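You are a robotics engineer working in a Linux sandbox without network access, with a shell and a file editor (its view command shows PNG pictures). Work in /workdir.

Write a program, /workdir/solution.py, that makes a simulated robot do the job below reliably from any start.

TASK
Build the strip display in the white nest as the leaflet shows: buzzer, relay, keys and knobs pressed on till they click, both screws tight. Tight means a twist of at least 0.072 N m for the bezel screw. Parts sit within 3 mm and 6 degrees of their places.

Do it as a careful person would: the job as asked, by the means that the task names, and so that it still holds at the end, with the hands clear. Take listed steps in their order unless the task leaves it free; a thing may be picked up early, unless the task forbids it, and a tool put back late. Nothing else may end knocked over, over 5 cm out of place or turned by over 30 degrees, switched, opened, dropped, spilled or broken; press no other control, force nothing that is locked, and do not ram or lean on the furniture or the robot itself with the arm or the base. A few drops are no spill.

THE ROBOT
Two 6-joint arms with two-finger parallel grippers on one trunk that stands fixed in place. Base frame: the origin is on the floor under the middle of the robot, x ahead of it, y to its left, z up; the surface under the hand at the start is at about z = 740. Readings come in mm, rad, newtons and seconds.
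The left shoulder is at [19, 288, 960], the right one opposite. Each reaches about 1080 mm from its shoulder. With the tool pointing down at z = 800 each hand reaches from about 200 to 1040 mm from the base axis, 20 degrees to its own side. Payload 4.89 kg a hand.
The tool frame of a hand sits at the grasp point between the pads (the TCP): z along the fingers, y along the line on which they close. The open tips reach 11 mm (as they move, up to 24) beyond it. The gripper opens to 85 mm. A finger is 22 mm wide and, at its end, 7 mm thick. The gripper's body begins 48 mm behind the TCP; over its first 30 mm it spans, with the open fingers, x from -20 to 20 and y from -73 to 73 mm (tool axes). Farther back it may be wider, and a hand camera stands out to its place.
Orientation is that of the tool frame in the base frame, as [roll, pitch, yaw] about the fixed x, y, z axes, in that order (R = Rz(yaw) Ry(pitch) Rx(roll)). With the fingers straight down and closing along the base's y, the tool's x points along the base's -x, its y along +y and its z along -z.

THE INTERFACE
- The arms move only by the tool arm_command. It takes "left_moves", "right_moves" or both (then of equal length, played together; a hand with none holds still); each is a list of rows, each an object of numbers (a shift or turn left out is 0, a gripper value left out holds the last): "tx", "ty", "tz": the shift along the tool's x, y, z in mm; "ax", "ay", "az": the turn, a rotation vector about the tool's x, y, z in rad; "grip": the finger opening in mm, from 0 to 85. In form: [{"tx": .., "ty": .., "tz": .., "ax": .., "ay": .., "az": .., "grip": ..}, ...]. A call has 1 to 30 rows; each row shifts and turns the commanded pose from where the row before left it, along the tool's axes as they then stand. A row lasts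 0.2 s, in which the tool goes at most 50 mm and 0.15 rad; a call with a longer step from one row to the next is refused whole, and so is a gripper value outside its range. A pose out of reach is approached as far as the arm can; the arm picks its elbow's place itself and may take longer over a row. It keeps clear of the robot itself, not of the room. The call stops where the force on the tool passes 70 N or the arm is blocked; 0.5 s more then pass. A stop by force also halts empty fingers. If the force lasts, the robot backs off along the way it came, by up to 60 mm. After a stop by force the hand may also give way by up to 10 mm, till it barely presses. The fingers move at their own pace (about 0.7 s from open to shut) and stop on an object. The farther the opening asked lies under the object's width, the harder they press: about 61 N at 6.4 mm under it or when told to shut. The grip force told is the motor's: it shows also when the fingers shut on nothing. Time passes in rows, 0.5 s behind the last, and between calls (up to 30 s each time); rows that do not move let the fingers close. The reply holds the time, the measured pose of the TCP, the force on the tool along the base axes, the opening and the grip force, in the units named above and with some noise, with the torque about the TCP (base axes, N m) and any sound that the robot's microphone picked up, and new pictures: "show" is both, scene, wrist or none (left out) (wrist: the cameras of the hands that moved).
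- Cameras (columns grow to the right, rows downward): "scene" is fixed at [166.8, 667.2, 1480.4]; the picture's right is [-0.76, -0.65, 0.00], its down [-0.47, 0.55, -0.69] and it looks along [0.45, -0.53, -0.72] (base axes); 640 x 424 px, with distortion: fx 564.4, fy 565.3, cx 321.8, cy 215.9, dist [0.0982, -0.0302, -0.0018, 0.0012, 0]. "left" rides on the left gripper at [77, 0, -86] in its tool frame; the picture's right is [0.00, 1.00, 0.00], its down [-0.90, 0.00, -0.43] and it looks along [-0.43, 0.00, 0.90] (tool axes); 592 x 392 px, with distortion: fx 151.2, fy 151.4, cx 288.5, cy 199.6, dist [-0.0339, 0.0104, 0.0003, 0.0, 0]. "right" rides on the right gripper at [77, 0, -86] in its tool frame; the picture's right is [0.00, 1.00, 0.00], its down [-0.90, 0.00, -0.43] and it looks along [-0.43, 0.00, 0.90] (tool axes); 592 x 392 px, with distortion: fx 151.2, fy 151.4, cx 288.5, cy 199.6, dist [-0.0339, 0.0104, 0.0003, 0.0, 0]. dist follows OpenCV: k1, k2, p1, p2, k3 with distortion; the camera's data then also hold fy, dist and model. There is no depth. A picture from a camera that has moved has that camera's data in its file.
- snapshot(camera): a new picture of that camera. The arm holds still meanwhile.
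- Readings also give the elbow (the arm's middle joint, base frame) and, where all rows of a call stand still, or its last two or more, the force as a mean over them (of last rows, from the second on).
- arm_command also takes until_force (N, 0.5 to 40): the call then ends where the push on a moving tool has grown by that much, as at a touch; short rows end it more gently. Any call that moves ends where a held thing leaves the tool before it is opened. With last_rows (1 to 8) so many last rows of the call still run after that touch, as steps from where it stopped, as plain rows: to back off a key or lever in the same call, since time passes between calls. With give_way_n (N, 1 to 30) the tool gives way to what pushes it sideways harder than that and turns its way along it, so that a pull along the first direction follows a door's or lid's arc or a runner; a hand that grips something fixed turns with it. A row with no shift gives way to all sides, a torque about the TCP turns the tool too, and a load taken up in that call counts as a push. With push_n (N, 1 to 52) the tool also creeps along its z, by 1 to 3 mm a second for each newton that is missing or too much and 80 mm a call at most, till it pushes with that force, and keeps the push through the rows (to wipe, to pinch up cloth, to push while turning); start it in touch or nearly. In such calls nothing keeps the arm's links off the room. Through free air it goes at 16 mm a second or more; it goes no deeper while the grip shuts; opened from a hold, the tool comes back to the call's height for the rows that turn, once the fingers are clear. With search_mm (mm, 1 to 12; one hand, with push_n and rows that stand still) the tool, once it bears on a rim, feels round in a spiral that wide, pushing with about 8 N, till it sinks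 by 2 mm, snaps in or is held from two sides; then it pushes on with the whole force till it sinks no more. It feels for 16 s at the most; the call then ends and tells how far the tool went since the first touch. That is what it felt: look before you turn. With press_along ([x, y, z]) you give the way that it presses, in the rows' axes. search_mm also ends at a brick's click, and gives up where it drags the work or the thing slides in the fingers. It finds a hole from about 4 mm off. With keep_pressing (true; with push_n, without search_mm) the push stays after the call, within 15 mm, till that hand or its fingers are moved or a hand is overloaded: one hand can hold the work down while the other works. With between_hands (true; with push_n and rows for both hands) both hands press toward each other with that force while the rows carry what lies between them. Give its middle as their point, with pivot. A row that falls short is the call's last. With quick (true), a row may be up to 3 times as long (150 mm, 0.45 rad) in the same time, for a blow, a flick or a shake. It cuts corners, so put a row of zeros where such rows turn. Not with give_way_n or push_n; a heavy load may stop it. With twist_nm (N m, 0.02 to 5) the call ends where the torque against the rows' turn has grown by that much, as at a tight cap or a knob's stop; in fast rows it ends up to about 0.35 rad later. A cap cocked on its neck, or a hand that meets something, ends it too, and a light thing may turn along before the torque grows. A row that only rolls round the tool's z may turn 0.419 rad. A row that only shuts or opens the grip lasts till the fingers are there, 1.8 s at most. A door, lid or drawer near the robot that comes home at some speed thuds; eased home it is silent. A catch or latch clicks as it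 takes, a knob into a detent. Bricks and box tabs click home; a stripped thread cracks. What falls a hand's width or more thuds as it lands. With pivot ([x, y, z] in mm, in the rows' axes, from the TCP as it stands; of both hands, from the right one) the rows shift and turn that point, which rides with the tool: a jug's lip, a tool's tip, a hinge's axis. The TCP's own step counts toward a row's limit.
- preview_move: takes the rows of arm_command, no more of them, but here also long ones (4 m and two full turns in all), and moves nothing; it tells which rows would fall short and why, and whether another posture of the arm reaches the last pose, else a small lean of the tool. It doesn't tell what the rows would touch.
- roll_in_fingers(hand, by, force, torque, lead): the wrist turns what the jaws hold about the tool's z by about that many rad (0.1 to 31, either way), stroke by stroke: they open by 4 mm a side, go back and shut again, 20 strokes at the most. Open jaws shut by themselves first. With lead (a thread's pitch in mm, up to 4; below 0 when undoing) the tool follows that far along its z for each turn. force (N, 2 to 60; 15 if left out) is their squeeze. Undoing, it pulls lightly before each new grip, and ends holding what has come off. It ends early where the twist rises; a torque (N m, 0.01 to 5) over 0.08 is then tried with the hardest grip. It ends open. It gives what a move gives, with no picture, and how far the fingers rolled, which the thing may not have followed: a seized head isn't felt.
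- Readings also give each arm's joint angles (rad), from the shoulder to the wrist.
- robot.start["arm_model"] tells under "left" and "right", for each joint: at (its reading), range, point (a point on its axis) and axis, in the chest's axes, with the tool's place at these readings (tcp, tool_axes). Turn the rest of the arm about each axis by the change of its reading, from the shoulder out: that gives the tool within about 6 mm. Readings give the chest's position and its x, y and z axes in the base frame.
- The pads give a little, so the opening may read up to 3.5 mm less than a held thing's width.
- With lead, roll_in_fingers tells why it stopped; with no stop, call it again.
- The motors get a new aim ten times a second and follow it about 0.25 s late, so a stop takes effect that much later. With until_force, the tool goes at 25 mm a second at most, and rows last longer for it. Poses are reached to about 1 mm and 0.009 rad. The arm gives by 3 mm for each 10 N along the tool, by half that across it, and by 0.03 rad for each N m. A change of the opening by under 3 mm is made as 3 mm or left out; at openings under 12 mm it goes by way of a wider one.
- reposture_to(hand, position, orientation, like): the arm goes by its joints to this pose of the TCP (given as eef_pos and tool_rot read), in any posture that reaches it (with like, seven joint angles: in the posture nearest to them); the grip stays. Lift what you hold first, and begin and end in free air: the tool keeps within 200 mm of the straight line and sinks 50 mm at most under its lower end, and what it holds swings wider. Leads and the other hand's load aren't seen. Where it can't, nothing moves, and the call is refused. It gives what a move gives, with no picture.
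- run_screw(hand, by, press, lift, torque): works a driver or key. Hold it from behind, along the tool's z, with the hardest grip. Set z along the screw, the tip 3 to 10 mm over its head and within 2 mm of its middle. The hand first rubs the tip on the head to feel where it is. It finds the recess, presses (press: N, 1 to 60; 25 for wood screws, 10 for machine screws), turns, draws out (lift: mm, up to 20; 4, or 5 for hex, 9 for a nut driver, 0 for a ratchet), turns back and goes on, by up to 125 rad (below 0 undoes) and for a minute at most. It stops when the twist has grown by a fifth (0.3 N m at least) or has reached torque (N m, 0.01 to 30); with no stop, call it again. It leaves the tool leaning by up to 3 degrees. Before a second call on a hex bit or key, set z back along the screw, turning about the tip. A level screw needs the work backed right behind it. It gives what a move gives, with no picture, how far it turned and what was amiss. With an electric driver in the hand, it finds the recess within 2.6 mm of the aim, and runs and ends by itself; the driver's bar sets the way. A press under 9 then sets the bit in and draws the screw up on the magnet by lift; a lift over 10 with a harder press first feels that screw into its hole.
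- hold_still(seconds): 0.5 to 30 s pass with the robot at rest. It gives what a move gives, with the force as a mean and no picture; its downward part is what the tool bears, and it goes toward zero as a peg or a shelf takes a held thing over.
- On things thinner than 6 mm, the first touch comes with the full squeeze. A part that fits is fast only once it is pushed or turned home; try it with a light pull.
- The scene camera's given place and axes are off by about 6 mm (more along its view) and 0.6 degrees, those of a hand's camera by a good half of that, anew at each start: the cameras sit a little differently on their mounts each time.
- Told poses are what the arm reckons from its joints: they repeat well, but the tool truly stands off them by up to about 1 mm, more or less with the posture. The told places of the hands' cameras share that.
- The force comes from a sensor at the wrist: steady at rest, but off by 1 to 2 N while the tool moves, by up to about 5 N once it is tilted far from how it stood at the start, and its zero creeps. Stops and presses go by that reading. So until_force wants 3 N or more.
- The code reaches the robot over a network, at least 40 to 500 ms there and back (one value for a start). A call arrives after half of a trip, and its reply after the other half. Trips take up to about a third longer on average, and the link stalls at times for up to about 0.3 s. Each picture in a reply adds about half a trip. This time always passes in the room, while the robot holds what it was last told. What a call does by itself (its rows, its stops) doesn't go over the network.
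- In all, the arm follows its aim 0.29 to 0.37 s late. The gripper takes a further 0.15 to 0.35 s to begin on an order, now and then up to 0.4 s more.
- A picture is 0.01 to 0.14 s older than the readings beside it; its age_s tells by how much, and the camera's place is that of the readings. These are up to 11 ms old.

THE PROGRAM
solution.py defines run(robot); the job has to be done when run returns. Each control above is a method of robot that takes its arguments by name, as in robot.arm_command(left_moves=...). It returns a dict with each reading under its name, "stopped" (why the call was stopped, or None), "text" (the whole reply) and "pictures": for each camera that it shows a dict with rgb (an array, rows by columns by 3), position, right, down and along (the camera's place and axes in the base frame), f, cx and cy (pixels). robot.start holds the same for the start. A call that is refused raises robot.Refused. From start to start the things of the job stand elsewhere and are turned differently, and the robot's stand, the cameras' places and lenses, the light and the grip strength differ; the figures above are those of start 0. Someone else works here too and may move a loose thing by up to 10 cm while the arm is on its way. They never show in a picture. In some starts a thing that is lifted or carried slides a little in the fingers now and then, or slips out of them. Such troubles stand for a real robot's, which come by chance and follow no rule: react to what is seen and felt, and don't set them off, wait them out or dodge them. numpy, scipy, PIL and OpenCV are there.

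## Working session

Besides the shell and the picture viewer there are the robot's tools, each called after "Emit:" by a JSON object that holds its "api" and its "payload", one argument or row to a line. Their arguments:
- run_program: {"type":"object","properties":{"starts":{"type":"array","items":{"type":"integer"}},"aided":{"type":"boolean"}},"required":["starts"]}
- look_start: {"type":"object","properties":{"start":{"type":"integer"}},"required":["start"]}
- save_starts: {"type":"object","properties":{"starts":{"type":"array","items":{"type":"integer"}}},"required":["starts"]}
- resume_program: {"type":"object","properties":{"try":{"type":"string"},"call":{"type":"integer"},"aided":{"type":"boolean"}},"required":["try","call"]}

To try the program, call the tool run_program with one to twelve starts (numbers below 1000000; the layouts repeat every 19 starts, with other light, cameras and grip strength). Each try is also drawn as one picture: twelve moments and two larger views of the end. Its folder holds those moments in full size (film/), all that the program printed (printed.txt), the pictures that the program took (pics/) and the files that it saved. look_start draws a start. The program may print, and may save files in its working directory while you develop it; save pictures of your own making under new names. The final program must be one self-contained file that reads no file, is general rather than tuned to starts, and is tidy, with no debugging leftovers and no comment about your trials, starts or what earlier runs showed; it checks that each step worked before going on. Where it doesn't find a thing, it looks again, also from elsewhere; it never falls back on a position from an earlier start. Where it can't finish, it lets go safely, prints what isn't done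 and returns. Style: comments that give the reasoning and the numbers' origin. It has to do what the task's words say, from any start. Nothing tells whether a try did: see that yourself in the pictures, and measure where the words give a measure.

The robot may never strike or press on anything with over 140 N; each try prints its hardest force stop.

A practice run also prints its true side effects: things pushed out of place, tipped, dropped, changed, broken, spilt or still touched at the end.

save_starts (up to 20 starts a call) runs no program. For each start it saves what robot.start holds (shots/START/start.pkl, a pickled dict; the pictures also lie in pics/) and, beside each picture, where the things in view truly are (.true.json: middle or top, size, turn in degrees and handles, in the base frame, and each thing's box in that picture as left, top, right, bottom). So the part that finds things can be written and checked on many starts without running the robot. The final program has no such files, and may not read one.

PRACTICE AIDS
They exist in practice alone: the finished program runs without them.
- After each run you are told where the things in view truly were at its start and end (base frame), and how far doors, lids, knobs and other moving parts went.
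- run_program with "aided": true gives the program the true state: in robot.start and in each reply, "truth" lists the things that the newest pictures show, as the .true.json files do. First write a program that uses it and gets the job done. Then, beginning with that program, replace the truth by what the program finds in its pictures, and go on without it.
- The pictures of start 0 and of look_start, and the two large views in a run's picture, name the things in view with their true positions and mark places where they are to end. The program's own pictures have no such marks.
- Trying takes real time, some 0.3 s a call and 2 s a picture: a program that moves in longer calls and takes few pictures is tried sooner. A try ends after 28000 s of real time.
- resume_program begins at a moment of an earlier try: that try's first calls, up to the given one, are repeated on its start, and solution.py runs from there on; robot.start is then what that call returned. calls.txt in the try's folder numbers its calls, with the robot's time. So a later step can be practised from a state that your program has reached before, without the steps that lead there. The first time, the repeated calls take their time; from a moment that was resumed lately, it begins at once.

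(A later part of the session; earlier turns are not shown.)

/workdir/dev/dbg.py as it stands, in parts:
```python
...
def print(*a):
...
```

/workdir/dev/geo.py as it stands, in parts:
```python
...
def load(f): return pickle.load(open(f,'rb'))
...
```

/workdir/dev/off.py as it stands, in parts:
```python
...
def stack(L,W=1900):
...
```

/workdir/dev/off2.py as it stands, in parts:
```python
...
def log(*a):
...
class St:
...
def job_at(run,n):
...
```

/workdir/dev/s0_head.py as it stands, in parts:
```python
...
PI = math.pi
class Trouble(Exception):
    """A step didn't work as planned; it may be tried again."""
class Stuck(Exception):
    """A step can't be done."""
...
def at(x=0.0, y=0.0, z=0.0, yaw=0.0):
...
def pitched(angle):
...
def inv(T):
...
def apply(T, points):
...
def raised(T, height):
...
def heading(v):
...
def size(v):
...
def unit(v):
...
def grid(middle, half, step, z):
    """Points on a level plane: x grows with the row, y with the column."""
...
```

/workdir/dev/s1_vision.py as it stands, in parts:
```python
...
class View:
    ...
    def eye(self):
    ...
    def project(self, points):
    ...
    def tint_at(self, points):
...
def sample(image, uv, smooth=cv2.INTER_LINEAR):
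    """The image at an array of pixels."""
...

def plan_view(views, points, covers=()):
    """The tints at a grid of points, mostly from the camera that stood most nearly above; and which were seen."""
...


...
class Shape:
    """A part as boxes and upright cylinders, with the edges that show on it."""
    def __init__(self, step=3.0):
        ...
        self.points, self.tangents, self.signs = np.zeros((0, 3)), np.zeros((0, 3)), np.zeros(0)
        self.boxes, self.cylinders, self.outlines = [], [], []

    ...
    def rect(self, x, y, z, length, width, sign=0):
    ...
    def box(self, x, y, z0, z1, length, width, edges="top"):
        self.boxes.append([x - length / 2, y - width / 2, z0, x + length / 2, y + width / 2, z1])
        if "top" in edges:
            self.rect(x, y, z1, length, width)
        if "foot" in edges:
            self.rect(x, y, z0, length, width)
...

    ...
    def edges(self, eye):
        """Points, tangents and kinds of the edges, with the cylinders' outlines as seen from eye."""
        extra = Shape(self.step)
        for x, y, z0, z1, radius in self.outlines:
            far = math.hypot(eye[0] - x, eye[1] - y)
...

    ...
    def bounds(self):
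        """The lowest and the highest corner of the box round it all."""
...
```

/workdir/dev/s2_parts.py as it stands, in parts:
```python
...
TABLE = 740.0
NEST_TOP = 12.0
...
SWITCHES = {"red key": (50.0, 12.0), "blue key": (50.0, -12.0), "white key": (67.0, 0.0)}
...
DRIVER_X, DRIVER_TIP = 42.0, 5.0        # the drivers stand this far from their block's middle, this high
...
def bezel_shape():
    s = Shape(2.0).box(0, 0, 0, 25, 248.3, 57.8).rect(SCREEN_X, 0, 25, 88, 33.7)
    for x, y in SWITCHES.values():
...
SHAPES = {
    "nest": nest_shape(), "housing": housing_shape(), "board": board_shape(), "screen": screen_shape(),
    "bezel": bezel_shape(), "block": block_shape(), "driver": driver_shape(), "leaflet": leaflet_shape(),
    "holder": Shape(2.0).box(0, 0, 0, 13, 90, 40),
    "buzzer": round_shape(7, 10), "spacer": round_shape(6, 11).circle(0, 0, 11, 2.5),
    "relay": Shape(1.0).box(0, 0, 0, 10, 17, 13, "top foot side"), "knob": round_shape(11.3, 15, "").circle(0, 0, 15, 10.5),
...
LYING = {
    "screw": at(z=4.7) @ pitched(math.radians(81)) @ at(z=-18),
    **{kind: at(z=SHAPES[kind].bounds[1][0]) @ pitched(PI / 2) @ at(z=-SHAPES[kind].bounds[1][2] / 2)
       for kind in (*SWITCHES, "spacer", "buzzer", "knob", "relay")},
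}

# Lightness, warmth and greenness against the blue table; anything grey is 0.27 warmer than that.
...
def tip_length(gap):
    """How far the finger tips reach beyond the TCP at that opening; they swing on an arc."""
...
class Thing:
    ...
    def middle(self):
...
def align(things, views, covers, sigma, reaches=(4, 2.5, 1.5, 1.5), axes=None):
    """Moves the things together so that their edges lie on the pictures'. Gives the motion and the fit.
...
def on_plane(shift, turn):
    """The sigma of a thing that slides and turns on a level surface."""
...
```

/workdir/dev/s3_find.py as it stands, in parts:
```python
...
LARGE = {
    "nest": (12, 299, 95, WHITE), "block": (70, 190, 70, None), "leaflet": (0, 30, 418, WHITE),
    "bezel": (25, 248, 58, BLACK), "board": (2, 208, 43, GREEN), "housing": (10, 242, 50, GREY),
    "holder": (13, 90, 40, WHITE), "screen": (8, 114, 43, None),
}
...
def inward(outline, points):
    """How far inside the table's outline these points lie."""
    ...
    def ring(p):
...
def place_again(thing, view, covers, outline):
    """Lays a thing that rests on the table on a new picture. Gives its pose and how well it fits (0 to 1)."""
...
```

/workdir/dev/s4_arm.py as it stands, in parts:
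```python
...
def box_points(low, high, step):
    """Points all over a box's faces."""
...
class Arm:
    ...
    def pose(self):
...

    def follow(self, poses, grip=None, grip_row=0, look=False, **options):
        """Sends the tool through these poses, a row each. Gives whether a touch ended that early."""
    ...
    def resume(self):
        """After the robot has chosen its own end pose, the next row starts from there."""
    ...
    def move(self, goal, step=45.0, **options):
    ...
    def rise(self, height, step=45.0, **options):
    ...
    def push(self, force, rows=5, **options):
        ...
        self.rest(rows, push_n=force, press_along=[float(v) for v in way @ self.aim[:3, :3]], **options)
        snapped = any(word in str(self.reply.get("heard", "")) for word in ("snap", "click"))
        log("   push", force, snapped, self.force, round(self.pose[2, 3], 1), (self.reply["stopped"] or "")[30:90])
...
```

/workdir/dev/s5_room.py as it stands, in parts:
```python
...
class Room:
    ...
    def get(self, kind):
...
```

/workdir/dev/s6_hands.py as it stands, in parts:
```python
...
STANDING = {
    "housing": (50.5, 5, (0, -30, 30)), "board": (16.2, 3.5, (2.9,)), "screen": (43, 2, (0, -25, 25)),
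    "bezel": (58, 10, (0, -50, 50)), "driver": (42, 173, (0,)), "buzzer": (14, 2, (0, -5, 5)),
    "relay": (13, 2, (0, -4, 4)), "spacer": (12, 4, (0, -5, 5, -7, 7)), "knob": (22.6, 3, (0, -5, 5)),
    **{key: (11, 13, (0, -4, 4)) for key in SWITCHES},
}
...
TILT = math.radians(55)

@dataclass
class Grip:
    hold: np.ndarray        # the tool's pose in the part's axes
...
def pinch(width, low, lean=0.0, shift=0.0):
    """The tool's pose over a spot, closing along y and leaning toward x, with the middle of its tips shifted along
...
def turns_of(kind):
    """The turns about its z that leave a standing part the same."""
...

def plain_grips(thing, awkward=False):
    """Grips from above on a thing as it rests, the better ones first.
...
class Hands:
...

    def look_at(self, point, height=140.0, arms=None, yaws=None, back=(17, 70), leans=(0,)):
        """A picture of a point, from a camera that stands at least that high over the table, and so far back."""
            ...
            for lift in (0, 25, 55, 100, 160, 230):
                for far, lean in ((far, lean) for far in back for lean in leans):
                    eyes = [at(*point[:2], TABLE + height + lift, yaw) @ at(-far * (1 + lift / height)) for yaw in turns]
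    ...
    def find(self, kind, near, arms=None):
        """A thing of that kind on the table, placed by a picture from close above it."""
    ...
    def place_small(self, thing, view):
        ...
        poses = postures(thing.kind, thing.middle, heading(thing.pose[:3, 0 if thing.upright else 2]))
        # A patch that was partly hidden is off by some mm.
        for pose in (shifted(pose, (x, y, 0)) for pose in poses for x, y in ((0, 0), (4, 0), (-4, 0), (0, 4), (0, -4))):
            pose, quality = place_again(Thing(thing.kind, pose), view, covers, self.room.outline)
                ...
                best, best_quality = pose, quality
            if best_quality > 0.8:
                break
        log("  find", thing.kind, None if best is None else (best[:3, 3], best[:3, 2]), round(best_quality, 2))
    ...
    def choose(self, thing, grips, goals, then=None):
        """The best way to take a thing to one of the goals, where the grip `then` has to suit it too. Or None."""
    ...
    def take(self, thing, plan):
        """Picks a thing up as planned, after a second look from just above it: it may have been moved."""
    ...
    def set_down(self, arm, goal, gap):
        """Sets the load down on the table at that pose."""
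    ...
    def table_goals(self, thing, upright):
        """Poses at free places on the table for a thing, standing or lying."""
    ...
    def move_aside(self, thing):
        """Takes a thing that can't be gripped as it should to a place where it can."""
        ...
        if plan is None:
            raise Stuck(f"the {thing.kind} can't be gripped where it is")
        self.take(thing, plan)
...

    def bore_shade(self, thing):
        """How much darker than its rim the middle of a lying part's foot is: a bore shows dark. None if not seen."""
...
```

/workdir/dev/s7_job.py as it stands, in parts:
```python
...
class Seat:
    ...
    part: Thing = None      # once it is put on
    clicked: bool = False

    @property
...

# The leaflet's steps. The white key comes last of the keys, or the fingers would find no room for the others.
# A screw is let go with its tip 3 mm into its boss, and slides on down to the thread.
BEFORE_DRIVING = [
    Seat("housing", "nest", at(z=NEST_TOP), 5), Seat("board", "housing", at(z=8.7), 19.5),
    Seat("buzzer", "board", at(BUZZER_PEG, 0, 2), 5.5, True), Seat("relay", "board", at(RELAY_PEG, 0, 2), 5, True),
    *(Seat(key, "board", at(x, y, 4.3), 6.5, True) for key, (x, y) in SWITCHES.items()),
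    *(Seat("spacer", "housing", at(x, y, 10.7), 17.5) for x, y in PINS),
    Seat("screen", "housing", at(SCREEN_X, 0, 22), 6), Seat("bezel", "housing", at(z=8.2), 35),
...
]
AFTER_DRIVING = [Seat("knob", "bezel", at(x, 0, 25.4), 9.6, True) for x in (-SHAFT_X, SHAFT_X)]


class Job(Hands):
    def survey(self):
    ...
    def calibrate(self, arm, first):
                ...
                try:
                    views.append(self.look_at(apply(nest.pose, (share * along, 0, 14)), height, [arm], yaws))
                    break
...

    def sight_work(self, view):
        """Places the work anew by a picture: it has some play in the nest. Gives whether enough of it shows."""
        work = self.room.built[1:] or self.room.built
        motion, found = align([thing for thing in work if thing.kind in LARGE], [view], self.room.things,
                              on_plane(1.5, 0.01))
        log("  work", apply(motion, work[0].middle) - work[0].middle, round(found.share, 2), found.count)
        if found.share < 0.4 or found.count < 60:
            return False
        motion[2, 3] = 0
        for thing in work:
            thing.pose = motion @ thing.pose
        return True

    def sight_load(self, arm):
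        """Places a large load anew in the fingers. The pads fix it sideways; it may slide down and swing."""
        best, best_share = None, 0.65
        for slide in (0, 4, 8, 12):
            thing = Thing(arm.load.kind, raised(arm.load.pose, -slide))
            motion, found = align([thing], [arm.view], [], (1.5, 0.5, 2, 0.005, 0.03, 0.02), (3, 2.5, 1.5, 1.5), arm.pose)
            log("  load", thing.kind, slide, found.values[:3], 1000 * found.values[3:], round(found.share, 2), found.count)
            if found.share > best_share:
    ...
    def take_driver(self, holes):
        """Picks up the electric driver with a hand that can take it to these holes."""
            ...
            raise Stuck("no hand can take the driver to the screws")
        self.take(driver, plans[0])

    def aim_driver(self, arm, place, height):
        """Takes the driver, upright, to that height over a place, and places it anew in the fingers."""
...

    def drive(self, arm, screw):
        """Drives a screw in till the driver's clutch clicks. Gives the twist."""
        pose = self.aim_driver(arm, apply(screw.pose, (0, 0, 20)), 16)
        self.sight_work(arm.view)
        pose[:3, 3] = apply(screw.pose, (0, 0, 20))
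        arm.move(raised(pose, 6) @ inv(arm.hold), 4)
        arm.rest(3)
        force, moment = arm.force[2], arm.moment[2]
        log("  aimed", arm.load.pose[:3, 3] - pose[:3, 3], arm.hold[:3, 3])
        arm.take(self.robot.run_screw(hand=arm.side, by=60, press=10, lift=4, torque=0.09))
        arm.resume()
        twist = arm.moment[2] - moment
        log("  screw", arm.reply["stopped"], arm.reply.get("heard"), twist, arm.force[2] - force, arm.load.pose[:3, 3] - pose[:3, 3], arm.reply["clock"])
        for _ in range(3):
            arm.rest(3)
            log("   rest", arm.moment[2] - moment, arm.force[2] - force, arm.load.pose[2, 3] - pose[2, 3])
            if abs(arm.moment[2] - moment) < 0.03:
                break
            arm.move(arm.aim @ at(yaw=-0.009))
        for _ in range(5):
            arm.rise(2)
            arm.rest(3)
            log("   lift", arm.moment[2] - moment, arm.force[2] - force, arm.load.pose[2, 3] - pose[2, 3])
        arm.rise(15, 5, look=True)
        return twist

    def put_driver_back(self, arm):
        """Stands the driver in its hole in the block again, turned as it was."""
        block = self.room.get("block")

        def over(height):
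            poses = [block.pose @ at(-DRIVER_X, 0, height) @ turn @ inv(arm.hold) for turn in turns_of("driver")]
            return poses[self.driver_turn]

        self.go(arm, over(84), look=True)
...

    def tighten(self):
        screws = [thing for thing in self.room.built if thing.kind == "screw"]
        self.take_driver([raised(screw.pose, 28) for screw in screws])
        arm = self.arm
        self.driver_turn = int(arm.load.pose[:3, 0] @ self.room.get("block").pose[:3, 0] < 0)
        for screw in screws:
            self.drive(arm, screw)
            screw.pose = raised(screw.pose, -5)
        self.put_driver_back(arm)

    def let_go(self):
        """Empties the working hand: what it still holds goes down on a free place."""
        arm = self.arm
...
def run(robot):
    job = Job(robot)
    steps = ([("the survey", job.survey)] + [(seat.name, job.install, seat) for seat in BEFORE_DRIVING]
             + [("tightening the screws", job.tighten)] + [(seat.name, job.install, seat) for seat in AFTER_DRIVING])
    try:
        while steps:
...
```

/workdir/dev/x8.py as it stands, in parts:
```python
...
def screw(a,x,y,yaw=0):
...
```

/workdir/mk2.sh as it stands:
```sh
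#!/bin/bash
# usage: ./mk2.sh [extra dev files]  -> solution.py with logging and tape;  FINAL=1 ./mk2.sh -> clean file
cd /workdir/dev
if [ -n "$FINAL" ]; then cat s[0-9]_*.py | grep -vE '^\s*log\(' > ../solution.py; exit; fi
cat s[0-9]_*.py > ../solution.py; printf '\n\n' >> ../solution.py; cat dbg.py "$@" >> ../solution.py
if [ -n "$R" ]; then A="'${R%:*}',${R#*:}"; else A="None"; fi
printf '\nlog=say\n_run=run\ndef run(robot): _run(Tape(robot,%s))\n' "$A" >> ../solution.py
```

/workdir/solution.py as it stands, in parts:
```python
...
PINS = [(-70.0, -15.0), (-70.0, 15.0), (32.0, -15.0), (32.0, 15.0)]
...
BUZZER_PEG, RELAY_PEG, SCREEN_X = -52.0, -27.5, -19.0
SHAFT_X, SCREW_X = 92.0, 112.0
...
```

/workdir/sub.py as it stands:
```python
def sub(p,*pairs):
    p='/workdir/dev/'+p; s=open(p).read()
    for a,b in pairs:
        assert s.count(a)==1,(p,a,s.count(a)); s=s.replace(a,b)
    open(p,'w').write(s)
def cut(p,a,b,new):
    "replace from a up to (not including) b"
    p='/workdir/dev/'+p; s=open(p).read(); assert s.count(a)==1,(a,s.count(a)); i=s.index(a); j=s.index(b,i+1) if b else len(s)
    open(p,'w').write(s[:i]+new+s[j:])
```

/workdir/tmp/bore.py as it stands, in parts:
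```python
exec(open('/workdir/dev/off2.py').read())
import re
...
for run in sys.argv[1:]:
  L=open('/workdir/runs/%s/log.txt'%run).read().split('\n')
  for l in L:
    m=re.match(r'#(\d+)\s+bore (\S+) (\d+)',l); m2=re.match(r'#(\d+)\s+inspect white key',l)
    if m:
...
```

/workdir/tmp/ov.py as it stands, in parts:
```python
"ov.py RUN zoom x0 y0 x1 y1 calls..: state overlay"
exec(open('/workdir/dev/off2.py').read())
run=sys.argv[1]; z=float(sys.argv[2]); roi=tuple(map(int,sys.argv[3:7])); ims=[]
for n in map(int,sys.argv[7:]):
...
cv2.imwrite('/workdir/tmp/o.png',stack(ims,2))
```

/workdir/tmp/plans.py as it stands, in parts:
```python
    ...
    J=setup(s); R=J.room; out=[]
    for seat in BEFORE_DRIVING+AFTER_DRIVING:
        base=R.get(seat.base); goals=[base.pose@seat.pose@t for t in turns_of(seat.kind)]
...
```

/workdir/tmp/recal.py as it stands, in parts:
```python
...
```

View /workdir/tmp/o.png

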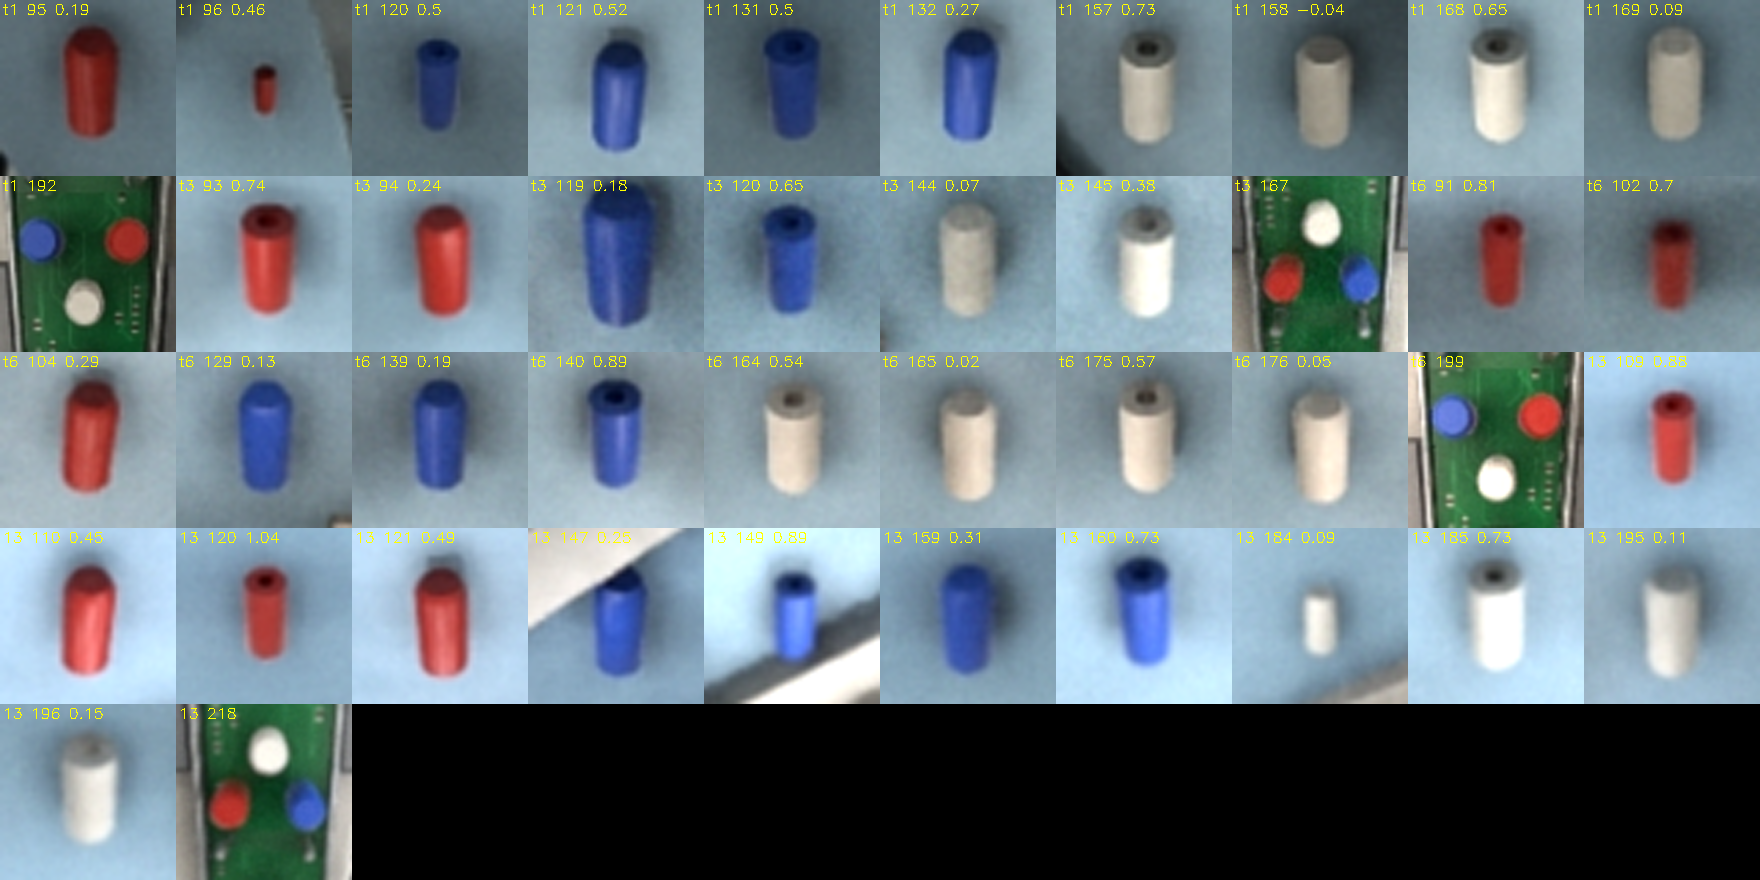

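```bash
cd /workdir; cat > tmp/bore2.py <<'E'
exec(open('/workdir/dev/off2.py').read())
import re
np.set_printoptions(precision=2,suppress=True)
D=[]
for run in '030_start1 030_start3 030_start6 030_start13 028_start1 028_start3 027_start1 027_start3'.split():
  for l in open('/workdir/runs/%s/log.txt'%run).read().split('\n'):
    m=re.match(r'#(\d+)\s+bore (\S+) (\d+)',l)
    if not m: continue
    n=int(m[1]); s=St(run,n); v=s.view
    c=[t for t in s.small if t.kind in SWITCHES and not t.upright]
    th=min(c,key=lambda t:size((t.middle-v.eye)[:2]-unit(v.pose[:2,2])*70))
    flip=inv(LYING[th.kind])@at(yaw=PI)@LYING[th.kind]
    if th.pose[:2,2]@v.pose[:2,2]<0: th.pose=th.pose@flip
    th.pose=place_again(th,v,s.things,s.outline)[0]
    G=grid((0,0),8,0.25,0); D.append((run,n,float(m[2]),int(m[3]),th.kind,v.tint_at(apply(th.pose,G)),sample(v.rgb,v.project(apply(th.pose,G))),th.pose[2,:2]))
pickle.dump(D,open('/workdir/tmp/bore.pkl','wb'))
ims=[]
for i,d in enumerate(D):
    im=cv2.resize(np.clip(d[6][...,::-1]*1.3,0,255).astype(np.uint8),(130,130)); cv2.putText(im,'%d %.2f'%(i,d[2]),(2,12),0,.45,(0,255,255),1); ims.append(im)
cv2.imwrite('/workdir/tmp/o.png',stack(ims,130*14))
E
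rm -f tmp/o.png; python3 tmp/bore2.py
```

```text
(no output)
```

View /workdir/tmp/o.png

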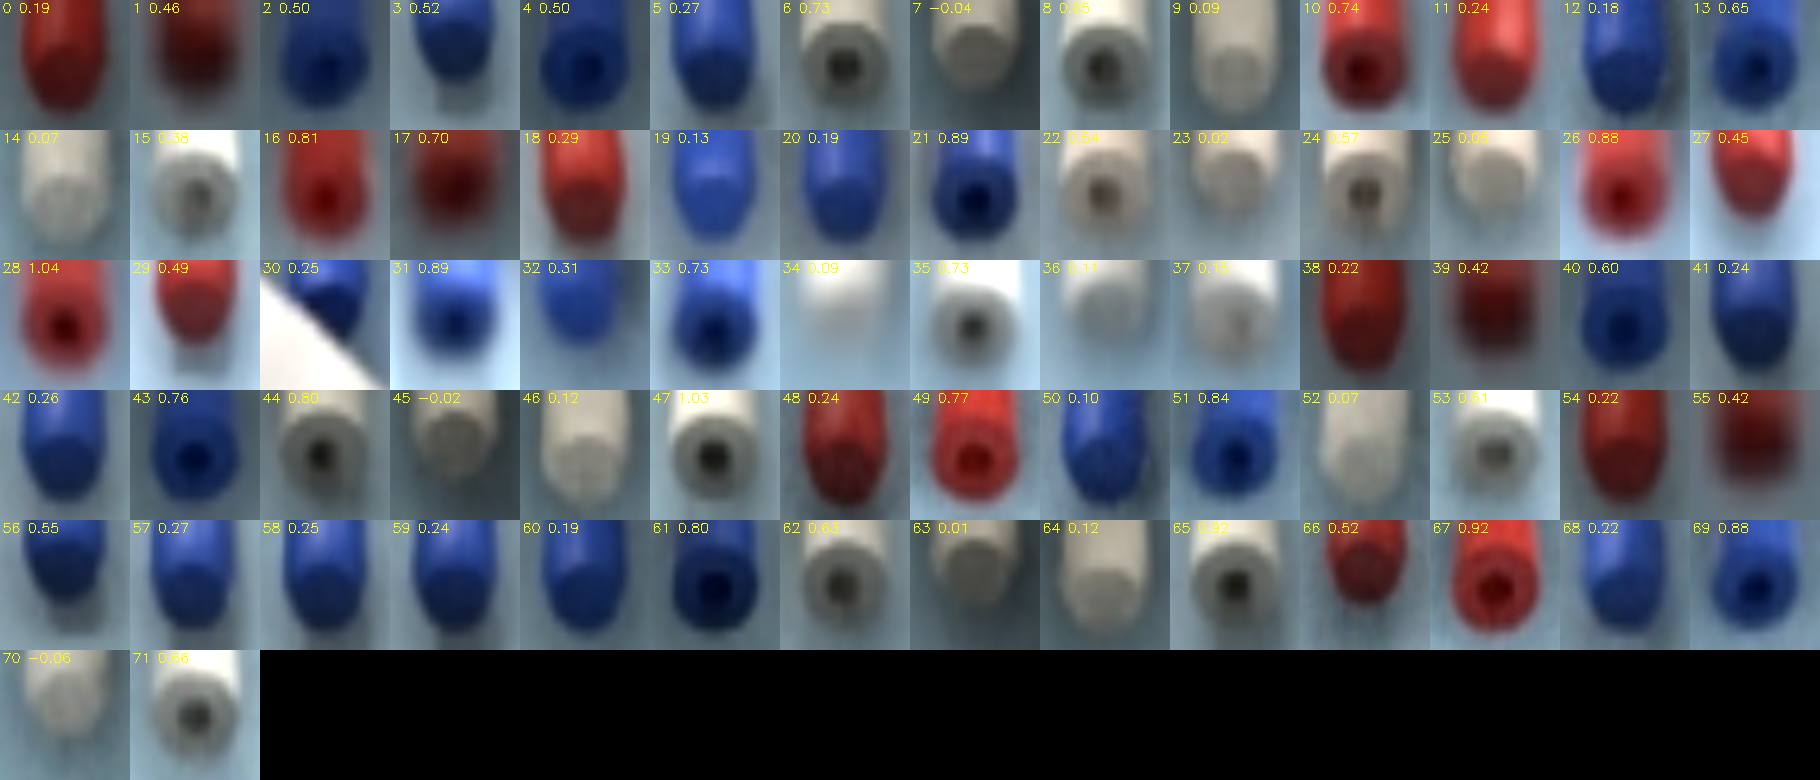

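```bash
cd /workdir; cat > tmp/bore3.py <<'E'
import pickle,numpy as np,cv2
from scipy import ndimage
D=pickle.load(open('/workdir/tmp/bore.pkl','rb'))
bore=set([1,2,4,6,8,10,13,15,16,17,21,22,24,26,28,31,33,35,37,39,40,43,44,47,49,51,53,55,61,62,65,67,69,71])
def meas(L,r,off,mode):
    L=cv2.GaussianBlur(L,(0,0),2); best=-9
    a=np.arange(12)*np.pi/6
    for i in np.arange(-off,off+.1,.5):
        for j in np.arange(-off,off+.1,.5):
            c=32+4*np.array([i,j]); ring=ndimage.map_coordinates(L,[c[0]+4*r*np.cos(a),c[1]+4*r*np.sin(a)],order=1)
            v={'min':ring.min(),'pair':((ring[:6]+ring[6:])/2).min(),'med':np.median(ring),'mean':ring.mean()}[mode]-L[int(c[0]),int(c[1])]
            best=max(best,v)
    return best
for src in ('tint','luma'):
  for r in (2.2,2.6,3):
    for mode in ('min','pair','med'):
        v=np.array([meas(d[5][...,0] if src=='tint' else np.log(d[6]@np.array([.3,.59,.11],np.float32)+6),r,1.5,mode) for d in D])
        B=sorted((round(v[i],2),i) for i in bore); N=sorted(((round(v[i],2),i) for i in range(len(D)) if i not in bore),reverse=True)
        print(src,r,mode,'bore',' '.join('%.2f(%d)'%x for x in B[:6]),'| closed',' '.join('%.2f(%d)'%x for x in N[:5]))
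E
python3 tmp/bore3.py
```

```text
tint 2.2 min bore 0.04(37) 0.08(55) 0.09(39) 0.13(15) 0.14(1) 0.22(53) | closed 0.11(66) 0.08(56) 0.05(18) 0.04(30) 0.04(29)
tint 2.2 pair bore 0.08(37) 0.17(39) 0.18(55) 0.20(1) 0.25(15) 0.30(2) | closed 0.29(66) 0.23(30) 0.22(3) 0.21(56) 0.21(29)
tint 2.2 med bore 0.15(37) 0.20(39) 0.21(1) 0.22(55) 0.29(15) 0.34(2) | closed 0.38(30) 0.33(66) 0.31(56) 0.29(3) 0.27(29)
tint 2.6 min bore 0.05(37) 0.12(55) 0.14(39) 0.15(15) 0.20(1) 0.28(2) | closed 0.12(66) 0.12(30) 0.10(56) 0.05(32) 0.05(29)
tint 2.6 pair bore 0.10(37) 0.22(39) 0.23(55) 0.26(1) 0.29(15) 0.35(2) | closed 0.38(66) 0.29(30) 0.28(56) 0.27(3) 0.26(29)
tint 2.6 med bore 0.16(37) 0.25(39) 0.26(1) 0.28(55) 0.35(15) 0.41(2) | closed 0.53(30) 0.43(66) 0.41(56) 0.36(29) 0.36(3)
tint 3 min bore 0.06(37) 0.17(15) 0.17(55) 0.20(39) 0.25(1) 0.32(53) | closed 0.20(30) 0.13(66) 0.12(56) 0.08(0) 0.07(32)
tint 3 pair bore 0.13(37) 0.28(39) 0.28(55) 0.32(1) 0.33(15) 0.40(2) | closed 0.45(66) 0.36(30) 0.34(56) 0.32(3) 0.31(29)
tint 3 med bore 0.18(37) 0.30(39) 0.34(1) 0.35(55) 0.39(15) 0.46(53) | closed 0.68(30) 0.53(66) 0.50(56) 0.46(3) 0.45(29)
luma 2.2 min bore 0.04(37) 0.04(39) 0.05(55) 0.09(1) 0.16(15) 0.24(17) | closed 0.12(66) 0.06(56) 0.05(29) 0.04(32) 0.03(27)
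luma 2.2 pair bore 0.09(37) 0.17(39) 0.18(55) 0.20(1) 0.28(17) 0.29(15) | closed 0.34(66) 0.30(30) 0.27(3) 0.25(56) 0.23(27)
luma 2.2 med bore 0.16(37) 0.21(39) 0.23(1) 0.23(55) 0.33(15) 0.35(17) | closed 0.47(30) 0.36(66) 0.36(56) 0.34(3) 0.29(29)
luma 2.6 min bore 0.05(37) 0.07(39) 0.10(55) 0.14(1) 0.17(15) 0.29(2) | closed 0.13(66) 0.09(56) 0.07(29) 0.05(32) 0.04(27)
luma 2.6 pair bore 0.11(37) 0.22(39) 0.24(55) 0.27(1) 0.33(15) 0.36(17) | closed 0.40(66) 0.36(30) 0.32(3) 0.31(56) 0.28(29)
luma 2.6 med bore 0.18(37) 0.27(39) 0.29(55) 0.31(1) 0.38(15) 0.43(17) | closed 0.64(30) 0.46(56) 0.45(66) 0.42(3) 0.38(29)
luma 3 min bore 0.06(37) 0.15(39) 0.18(15) 0.19(55) 0.21(1) 0.34(2) | closed 0.16(66) 0.11(56) 0.11(30) 0.08(29) 0.06(32)
luma 3 pair bore 0.13(37) 0.28(39) 0.31(55) 0.35(1) 0.36(15) 0.45(2) | closed 0.48(66) 0.42(30) 0.38(56) 0.37(3) 0.33(29)
luma 3 med bore 0.20(37) 0.35(39) 0.36(55) 0.39(1) 0.43(15) 0.51(17) | closed 0.79(30) 0.57(56) 0.55(66) 0.52(3) 0.48(29)
```

```bash
cd /workdir; cp -r dev /workdir/tmp/dev_030; python3 - <<'E'
from sub import *
sub('s1_vision.py',
('''self.boxes, self.cylinders, self.outlines = [], [], []''','''self.boxes, self.cylinders, self.box_outlines, self.outlines = [], [], [], []'''),
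('''        if "top" in edges:
            self.rect(x, y, z1, length, width)
''','''        if "outline" in edges:
            self.box_outlines.append(np.reshape(self.boxes[-1], (2, 3)))
        if "top" in edges:
            self.rect(x, y, z1, length, width)
'''),
('''with the cylinders' outlines as seen from eye."""
        extra = Shape(self.step)
''','''with the outlines as seen from eye."""
        extra = Shape(self.step)
        for ends in self.box_outlines:      # an edge is on the outline where just one of its faces shows
            facing = np.array([eye < ends[0], eye > ends[1]])
            for k, i, j in np.ndindex(3, 2, 2):
                a, b, line = (k + 1) % 3, (k + 2) % 3, ends.copy()
                if facing[i, a] != facing[j, b]:
                    line[:, a], line[:, b] = ends[i, a], ends[j, b]
                    extra.line(*line)
'''),
('''def plan_view(''','''def dimple(view, face, radii):
    """How much darker than all round it a dot near the middle of that face is: over 0.15 where it has a bore."""
    middles = grid((0, 0), 1.5, 0.5, 0).reshape(-1, 1, 3)
    ring = np.array([(math.cos(a), math.sin(a), 0) for a in np.arange(0, 2 * PI, PI / 6)])
    dot, rim = (view.tint_at(apply(face, middles + ring * (*r, 0)))[..., 0] for r in ((0.6, 0.6), radii))
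    return (rim.min(1) - dot.mean(1)).max()


def plan_view('''))
sub('s2_parts.py',
('''s = Shape(2.0).box(0, 0, 0, 25, 248.3, 57.8).rect''','''s = Shape(2.0).box(0, 0, 0, 25, 248.3, 57.8, "outline").rect'''),
('''    **{kind: at(z=SHAPES[kind].bounds[1][0]) @ pitched(PI / 2) @ at(z=-SHAPES[kind].bounds[1][2] / 2)
       for kind in (*SWITCHES, "spacer", "buzzer", "knob", "relay")},
}
''','''    **{kind: at(z=SHAPES[kind].bounds[1][1]) @ pitched(PI / 2) @ at(z=-SHAPES[kind].bounds[1][2] / 2, yaw=PI / 2)
       for kind in (*SWITCHES, "spacer", "buzzer", "knob", "relay")},
}

# The parts with a bore in the foot alone, and the half axes of a ring on the foot just outside it.
BORED = {"buzzer": (4.5, 4.5), "relay": (7, 4.8), "knob": (6, 6), **{key: (3, 3) for key in SWITCHES}}
'''))
cut('s6_hands.py','def plain_grips(','@dataclass\nclass Plan','''def footprint(kind, rest):
    """The lowest and the highest corner of the box round a part in that pose."""
    corners = apply(rest, box_points(*SHAPES[kind].bounds, 1000))
    return corners.min(0), corners.max(0)


def plain_grips(thing, awkward=False):
    """Grips from above on a thing as it rests, the better ones first.

    The awkward ones lean, or take a small part endwise or askew; they serve only to move it to a better place."""
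    rest = np.eye(4) if thing.upright else LYING[thing.kind]
    start, end = footprint(thing.kind, rest)
    length, width, _ = end - start
    width, low, shifts = STANDING[thing.kind] if thing.upright else (width, 1.2, (0, -6, 6))
    ways = [(at(shift), 0, width, 0, 0.7 * (shift != shifts[0])) for shift in shifts]
    if awkward:
        ways += [(at(shifts[0]), lean, width, 0, 4 * abs(lean)) for lean in (-0.4, 0.4, 0.8)]
    if awkward and thing.radius < 20 and length != width:
        endwise = at((start + end)[0] / 2, yaw=PI / 2)
        ways += [(endwise, lean, length, 0, 2 + 4 * abs(lean)) for lean in (0, -0.4, 0.4, 0.8)]
        ways += [(endwise @ at(shift), 0, length, 0, 2.5) for shift in (-7, 7)]
        # The pads' edges take its last 7 mm, and turn it straight. A screw's shank is 4 mm thick.
        ways += [(at(x - 3.5 * side, yaw=skew) @ at(7.2 * side), 0, 4 if (thing.kind, side) == ("screw", -1) else width,
                  8 * abs(skew), 3 + 2 * abs(skew))
                 for x, side in ((start[0], -1), (end[0], 1)) for skew in (0, -0.25, 0.25, -0.5, 0.5)]
    yaws = (0,) if thing.upright and len(turns_of(thing.kind)) > 1 else (0, PI)
    # Leaning tips reach deepest at one corner, so that corner is brought to 3 mm from the part's middle.
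    grips = [Grip(inv(rest) @ place @ at(yaw=yaw) @ pinch(span, low, lean, np.sign(lean) * (3 - 10.7 * math.cos(lean))),
                  span, span + more + spare, cost + 2 * (spare < 10))
             for place, lean, span, more, cost in ways for yaw in yaws for spare in (10, 5)]
    return sorted(grips, key=lambda grip: grip.cost)


def tilted_grip(kind, standing=False):
    """The grip that turns a lying part upright, or a standing one onto its side. A screw is held by its head.

    On a short part the pads' corners stand out, so that it drops the last 2 or 3 mm."""
    start, end = footprint(kind, LYING[kind])
    width = (end - start)[1]
    hold = inv(LYING[kind]) @ pinch(width, 1, TILT, -7.1 if kind == "screw" else -1.1)
    if standing:
        corner = apply(hold, (10.7, 0, tip_length(width)))[2]
        hold = hold @ at(min(0, 1 - corner) / hold[2, 0] if False else max(0, 1 - corner) / hold[2, 0])
    return Grip(hold, width, width + 11)


''')
E
python3 - <<'E'
exec(open('/workdir/dev/off2.py').read())
np.set_printoptions(precision=2,suppress=True)
for k in ('buzzer','spacer','relay','knob','red key'):
    g=tilted_grip(k); h=g.hold
    print(k,g.width,h[:3,0],[apply(h,(s*10.7,0,tip_length(g.width)))[2].round(1) for s in (-1,1)], h[:3,1])
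E
```

```text
buzzer 14.0 [-0.    0.82 -0.57] [np.float64(10.2), np.float64(-2.1)] [1. 0. 0.]
spacer 12.0 [-0.    0.82 -0.57] [np.float64(10.7), np.float64(-1.6)] [1. 0. 0.]
relay 17.0 [-0.    0.82 -0.57] [np.float64(10.2), np.float64(-2.1)] [1. 0. 0.]
knob 22.6 [-0.    0.82 -0.57] [np.float64(12.7), np.float64(0.4)] [1. 0. 0.]
red key 11.0 [-0.    0.82 -0.57] [np.float64(17.2), np.float64(4.9)] [1. 0. 0.]
```

```bash
cd /workdir; python3 - <<'E'
from sub import *
sub('s6_hands.py',
('''at(min(0, 1 - corner) / hold[2, 0] if False else max(0, 1 - corner) / hold[2, 0])''','''at(max(0, 1 - corner) / hold[2, 0])'''),
('''back=(17, 70), leans=(0,)):''','''back=(17, 70), leans=(0, -0.45)):'''),
('''((far, lean) for far in back for lean in leans)''','''((far, lean) for lean in leans for far in back)'''),
('''        # A patch that was partly hidden is off by some mm.
''','''        # From afar, a part is a few pixels wide and any posture fits: then the likeliest one counts.
        enough = 0.8 if size(thing.middle - view.eye) < 220 else 0.55
        # A patch that was partly hidden is off by some mm.
'''),
('''            if best_quality > 0.8:
''','''            if best_quality > enough:
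'''),
('''raise Stuck(f"the {thing.kind} can't be gripped where it is")''','''raise Trouble(f"the {thing.kind} can't be gripped where it is")'''),
)
cut('s6_hands.py','    def bore_shade(',None,'''    def foot_dimple(self, thing):
        """How plainly a bore shows in a lying part's foot. None where that can't be looked at."""
        try:
            view = self.look_at(apply(thing.pose, (0, 0, -3)), 72, yaws=[heading(thing.pose[:3, 2])], back=(58,), leans=(-0.5, 0))
        except Trouble:
            return None
        thing.pose = place_again(thing, view, self.room.things, self.room.outline)[0]
        covers = [other for other in self.room.things if other is not thing]
        plain = view.shows(apply(thing.pose, grid((0, 0), 3, 6, 0).reshape(-1, 3)), covers, 0).all()
        log("  bore", round(dimple(view, thing.pose, BORED[thing.kind]), 2), view.eye[2] - TABLE, plain)
        return dimple(view, thing.pose, BORED[thing.kind]) if plain and size(thing.middle - view.eye) < 190 else None

    def stand_up(self, thing):
        """Sets a lying part on its foot, or first moves it to where that can be done. Gives the part."""
        if thing.kind in BORED:
            flip = inv(LYING[thing.kind]) @ at(yaw=PI) @ LYING[thing.kind]
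            dimples = []
            for _ in range(2):
                thing.pose = thing.pose @ flip
                dimples.append(self.foot_dimple(thing))
                if (dimples[-1] or 0) > 0.3:        # closed ends stay under half of that
                    break
            else:
                other, this = (0.15 if found is None else found for found in dimples)
                if None in dimples and abs(other - this) < 0.1:
                    return self.move_aside(thing)
                if other > this:
                    thing.pose = thing.pose @ flip
        plan = self.choose(thing, [tilted_grip(thing.kind)], self.table_goals(thing, True))
        if plan is None or inward(self.room.outline, thing.middle) < 20:
            return self.move_aside(thing)
        self.take(thing, plan)
        return self.set_down(plan.arm, plan.goal, plan.grip.gap)

    def upside_down(self, thing):
        """Whether the last picture shows a bore in a standing part's top."""
        if thing.kind not in BORED:
            return False
        found = dimple(self.arm.view, thing.pose @ at(z=thing.shape.bounds[1][2]), BORED[thing.kind])
        log("  top", thing.kind, round(found, 2))
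        return found > 0.25

    def lay_down(self, thing):
        """Lays a standing part on its side. Gives the part."""
        plan = self.choose(thing, [tilted_grip(thing.kind, True)], self.table_goals(thing, False))
        if plan is None:
            return self.move_aside(thing)
        self.take(thing, plan)
        return self.set_down(plan.arm, plan.goal, plan.grip.gap)

    def fetch(self, kind, goals):
        """Picks up a part of that kind so that it can go to one of the goals. Gives the plan."""
        near, arms = goals[0][:3, 3], None
        for _ in range(10):
            thing = self.find(kind, near, arms)
            near, arms = thing.middle, None
            if not thing.upright and kind != "screw":
                near = self.stand_up(thing).middle
                continue
            if self.upside_down(thing):
                near = self.lay_down(thing).middle
                continue
            plan = self.choose(thing, plain_grips(thing) if thing.upright else [tilted_grip(kind)], goals)
            if plan is None or (kind == "screw" and inward(self.room.outline, thing.middle) < 20):
                near = self.move_aside(thing).middle
            elif plan.arm is not self.arm:
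                arms = [plan.arm, self.arm]       # each arm places a thing best by its own camera
            else:
                self.take(thing, plan)
                return plan
        raise Trouble(f"the {kind} didn't come to lie as it should")


''')
sub('s7_job.py',('height, [arm], yaws))','height, [arm], yaws, leans=(0,)))'))
cut('s7_job.py','    def sight_work(','    def sight_load(','''    def sight_work(self, view):
        """Places the work anew by a picture. Gives whether enough of it shows.

        It has a millimetre of play in the nest. Each fit starts from the middle of that, so errors don't add up."""
        nest, *work = self.room.built
        centring = nest.pose @ at(z=NEST_TOP) @ inv(work[0].pose) if work else np.eye(4)
        work = work or [nest]
        before = [thing.pose for thing in work]
        for thing in work:
            thing.pose = centring @ thing.pose
        motion, found = align([thing for thing in work if thing.kind in LARGE], [view], self.room.things,
                              on_plane(1, 0.008), (3, 2, 1.5, 1.5))
        motion[2, 3] = 0
        log("  work", found.values[:3], round(1000 * found.values[5], 1), round(found.share, 2), found.count)
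        shows = found.share > 0.4 and found.count > 60 and size(found.values[:2]) < 3
        for thing, pose in zip(work, before):
            thing.pose = motion @ thing.pose if shows else pose
        return shows

''')
E
cat > tmp/t9.py <<'E'
exec(open('/workdir/dev/off2.py').read())
import re
np.set_printoptions(precision=2,suppress=True)
run=sys.argv[1]
for l in open('/workdir/runs/%s/log.txt'%run).read().split('\n'):
    m=re.match(r'#(\d+)\s+work',l)
    if m and int(sys.argv[2])<=int(m[1])<=int(sys.argv[3]):
        J,s=job_at(run,int(m[1])); 
        if s.load: J.arm.load,J.arm.hold=s.load,s.hold
        print(l[:50].ljust(50),s.load and s.load.kind,end=' '); J.sight_work(s.view)
E
python3 tmp/t9.py 030_start3 170 400
```

```text
#174   work [ 0.11 -0.1   0.24] 0.9 398            spacer   work [-0.1   0.36  0.24] 3.6 0.9 399
#178   work [-0.23 -0.17  0.19] 0.99 379           None   work [-0.33  0.18  0.19] 2.3 0.99 379
#185   work [-0.24  0.49 -0.02] 0.93 381           spacer   work [-0.57  0.67 -0.02] 2.4 0.94 385
#189   work [-0.11 -0.47  0.31] 0.96 374           None   work [-0.68  0.2   0.31] -0.3 0.96 376
#196   work [0.48 0.25 0.77] 0.81 374              spacer   work [-0.2   0.45  0.75] 4.1 0.81 371
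#200   work [ 0.01 -0.18  0.25] 0.89 579           None   work [-0.2   0.27  0.24] 3.6 0.89 576
#207   work [0.25 0.17 0.57] 0.89 326              spacer   work [0.03 0.44 0.57] 2.2 0.89 324
#211   work [-0.23 -0.01  0.22] 0.93 563           None   work [-0.18  0.42  0.22] 3.2 0.92 563
#218   work [ 0.59 -0.23 -0.21] 0.98 339           screen   work [ 0.41  0.21 -0.22] 6.0 0.98 339
#219   work [-0.84  0.09  0.5 ] 0.85 269           screen   work [-0.43  0.31  0.46] 2.7 0.85 268
#231   work [0.36 0.04 0.42] 0.96 424              bezel   work [-0.07  0.33  0.42] 3.2 0.96 423
#232   work [0. 0. 0.] 0.0 0                       bezel   work [0. 0. 0.] 0.0 0.0 0
#257   work [-0.45  1.41  0.38] 0.95 151           screw   work [-0.65 -0.05  0.38] 2.4 0.96 163
#262   work [-0.3  -0.67  1.04] 0.96 315           None   work [-0.82  0.68  0.76] 3.5 0.95 306
#290   work [ 0.05 -1.96  0.11] 0.84 129           screw   work [-0.53  0.43  0.22] 2.3 0.93 151
#294   work [0.46 0.25 0.56] 0.91 286              None   work [-0.31 -0.01  0.48] 3.3 0.9 277
#301   work [-0.33 -0.03  0.55] 0.94 460           driver   work [-0.64 -0.65  0.58] 3.3 0.94 458
#319   work [-0.1  -3.74 -0.1 ] 0.97 69            driver   work [-0.41  0.5  -0.05] -5.1 0.98 62
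#349   work [ 0.6  -1.    0.32] 0.88 319           knob   work [-0.11 -0.08  0.25] -4.0 0.99 328
#356   work [-0.32 -1.88  1.13] 0.78 231           None   work [-0.41  0.06  0.84] -4.7 0.95 247
#363   work [ 0.11 -0.83 -0.04] 0.88 185           knob   work [-0.35 -0.33  0.05] -4.8 0.95 195
#369   work [ 0.06 -0.48 -0.16] 0.83 167           knob   work [-0.29 -0.18 -0.12] -3.2 0.92 180
#390   work [0.37 1.77 0.6 ] 0.78 424              None   work [0.06 0.13 0.62] -1.2 0.92 386
```

```bash
cd /workdir; python3 - <<'E'
from sub import *
sub('s7_job.py',
('''    clicked: bool = False
''','''    clicked: bool = False   # for a screw: the driver's clutch has clicked on it
'''),
('''AFTER_DRIVING = [''','''TIGHT = 0.072
AFTER_DRIVING = ['''))
cut('s7_job.py','    def drive(','    def put_driver_back(','''    def drive(self, arm, screw):
        """Drives a screw in till the driver's clutch clicks. Gives whether it is tight."""
        head = apply(screw.pose, (0, 0, 20))
        for shift in (0, 2, -2):        # the tip's place is least sure toward the camera
            pose = self.aim_driver(arm, head, 16)
            arm.move(raised(pose, 5) @ inv(arm.hold) @ at(shift), 4)
            arm.rest(3)
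            slack = arm.moment[2]
            arm.take(self.robot.run_screw(hand=arm.side, by=60, press=10, lift=4, torque=0.09))
            arm.resume()
            clicked, loaded = arm.heard("click"), arm.moment[2]
            # The screw goes 5 mm down, and the bit 3 mm into its head.
            down = arm.load.pose[2, 3] < head[2] - 5
            log("  screw", arm.reply["stopped"], clicked, slack, loaded, arm.force, arm.load.pose[:3, 3] - head, arm.reply["clock"])
            # The twist that is left jams the bit in the head, and it would lift the work: turn back first.
            for _ in range(3):
                if arm.moment[2] - slack > 0.03:
                    arm.move(arm.aim @ at(yaw=-0.009))
                    arm.rest(3)
            arm.rise(10, 1.5)
            arm.rest(3)
            twist = loaded - arm.moment[2]
            log("  twist", twist, arm.moment[2], arm.force)
            arm.rise(15, 5)
            if clicked and down and twist > TIGHT:
                print(f"A screw is tight, at {twist:.2f} N m.")
                return True
        return False

''')
cut('s7_job.py','    def tighten(','    def let_go(','''    def tighten(self):
        loose = [seat for seat in BEFORE_DRIVING if seat.kind == "screw" and not seat.clicked]
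        if loose:
            self.take_driver([raised(seat.part.pose, 28) for seat in loose])
            for seat in loose:
                seat.clicked = self.drive(self.arm, seat.part)
                seat.part.pose = raised(seat.part.pose, -5 * seat.clicked)
            self.put_driver_back(self.arm)
        if not all(seat.clicked for seat in loose):
            raise Trouble("a screw isn't tight")

''')
sub('s7_job.py',
('''        self.take(driver, plans[0])
''','''        self.driver_rest = inv(self.room.get("block").pose) @ driver.pose
        self.take(driver, plans[0])
        self.driver_rest = at(-DRIVER_X, yaw=round(heading((inv(self.room.get("block").pose) @ driver.pose)[:3, 0]) / PI) * PI)
'''),
('''        self.driver_rest = inv(self.room.get("block").pose) @ driver.pose
''',''),
('''            poses = [block.pose @ at(-DRIVER_X, 0, height) @ turn @ inv(arm.hold) for turn in turns_of("driver")]
            return poses[self.driver_turn]
''','''            return raised(block.pose @ self.driver_rest, height) @ inv(arm.hold)
'''))
sub('s4_arm.py',
('''snapped = any(word in str(self.reply.get("heard", "")) for word in ("snap", "click"))''','''snapped = self.heard("snap") or self.heard("click")'''),
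('''    def follow(''','''    def heard(self, sound):
        return sound in str(self.reply.get("heard", ""))

    def follow('''))
E
./mk2.sh; python3 tmp/plans.py 14 18; python3 tc.py 025_start0 1 2 200;python3 tc.py 030_start1 1 2 200
```

```text
14 red key:m blue key:mm spacer:8 spacer:8 screw:m screw:mm driver:rr
18 red key:m blue key:m white key:mm spacer:8 spacer:8 screw:13 driver:rr knob:missing
1 1s l  1 [85.0]  [546.7, 127.3, 1045.4] gap 85.2 0.0 F [-0.1, 0.3, -0.2] 
2 4s l  7   [430.2, 419.3, 1044.6] gap 85.2 0.1 F [0.3, 0.0, 0.2] 
1 2s l  1 [85.0]  [654.3, 431.1, 1046.2] gap 85.1 0.0 F [-0.1, -0.1, 0.0] 
2 4s l  10   [329.9, 699.5, 1100.0] gap 85.1 0.1 F [0.7, 0.2, -0.1] 
```

```bash
cd /workdir; python3 - <<'E'
from sub import *
cut('s7_job.py',"# The leaflet's steps.",'class Job(Hands):','''TIGHT = 0.072


def leaflet_seats():
    """The parts' seats in the leaflet's order.

    The white key comes last of the keys, or the fingers would find no room for the others. A screw is let go with
    its tip 3 mm into its boss, and slides on down to the thread."""
    return [
        Seat("housing", "nest", at(z=NEST_TOP), 5), Seat("board", "housing", at(z=8.7), 19.5),
        Seat("buzzer", "board", at(BUZZER_PEG, 0, 2), 5.5, True), Seat("relay", "board", at(RELAY_PEG, 0, 2), 5, True),
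        *(Seat(key, "board", at(x, y, 4.3), 6.5, True) for key, (x, y) in SWITCHES.items()),
        *(Seat("spacer", "housing", at(x, y, 10.7), 17.5) for x, y in PINS),
        Seat("screen", "housing", at(SCREEN_X, 0, 22), 6), Seat("bezel", "housing", at(z=8.2), 35),
        *(Seat("screw", "bezel", at(x, 0, 18.8), 6) for x in (-SCREW_X, SCREW_X)),
        *(Seat("knob", "bezel", at(x, 0, 25.4), 9.6, True) for x in (-SHAFT_X, SHAFT_X)),
    ]


''')
sub('s7_job.py',
('''    def tighten(self):
        loose = [seat for seat in BEFORE_DRIVING if seat.kind == "screw" and not seat.clicked]''','''    def tighten(self, seats):
        loose = [seat for seat in seats if seat.kind == "screw" and not seat.clicked]'''),
('''    job = Job(robot)
    steps = ([("the survey", job.survey)] + [(seat.name, job.install, seat) for seat in BEFORE_DRIVING]
             + [("tightening the screws", job.tighten)] + [(seat.name, job.install, seat) for seat in AFTER_DRIVING])
''','''    job, seats = Job(robot), leaflet_seats()
    steps = [("the survey", job.survey)] + [(seat.name, job.install, seat) for seat in seats]
    steps.insert(-2, ("tightening the screws", job.tighten, seats))     # before the two knobs
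'''))
E
sed -i 's/BEFORE_DRIVING+AFTER_DRIVING/leaflet_seats()/' tmp/plans.py; ./mk2.sh; python3 -c "import ast;ast.parse(open('solution.py').read())"
```

```text
(no output)
```

Emit:
{"api": "resume_program", "payload": {
  "try": "025_start0",
  "call": 0
}}

```text
refused: call: 1 to 106 in that try
```

```bash
cd /workdir; R=025_start0:1 ./mk2.sh; tail -4 solution.py
```

```text
log=say
_run=run
def run(robot): _run(Tape(robot,'025_start0',1))
```

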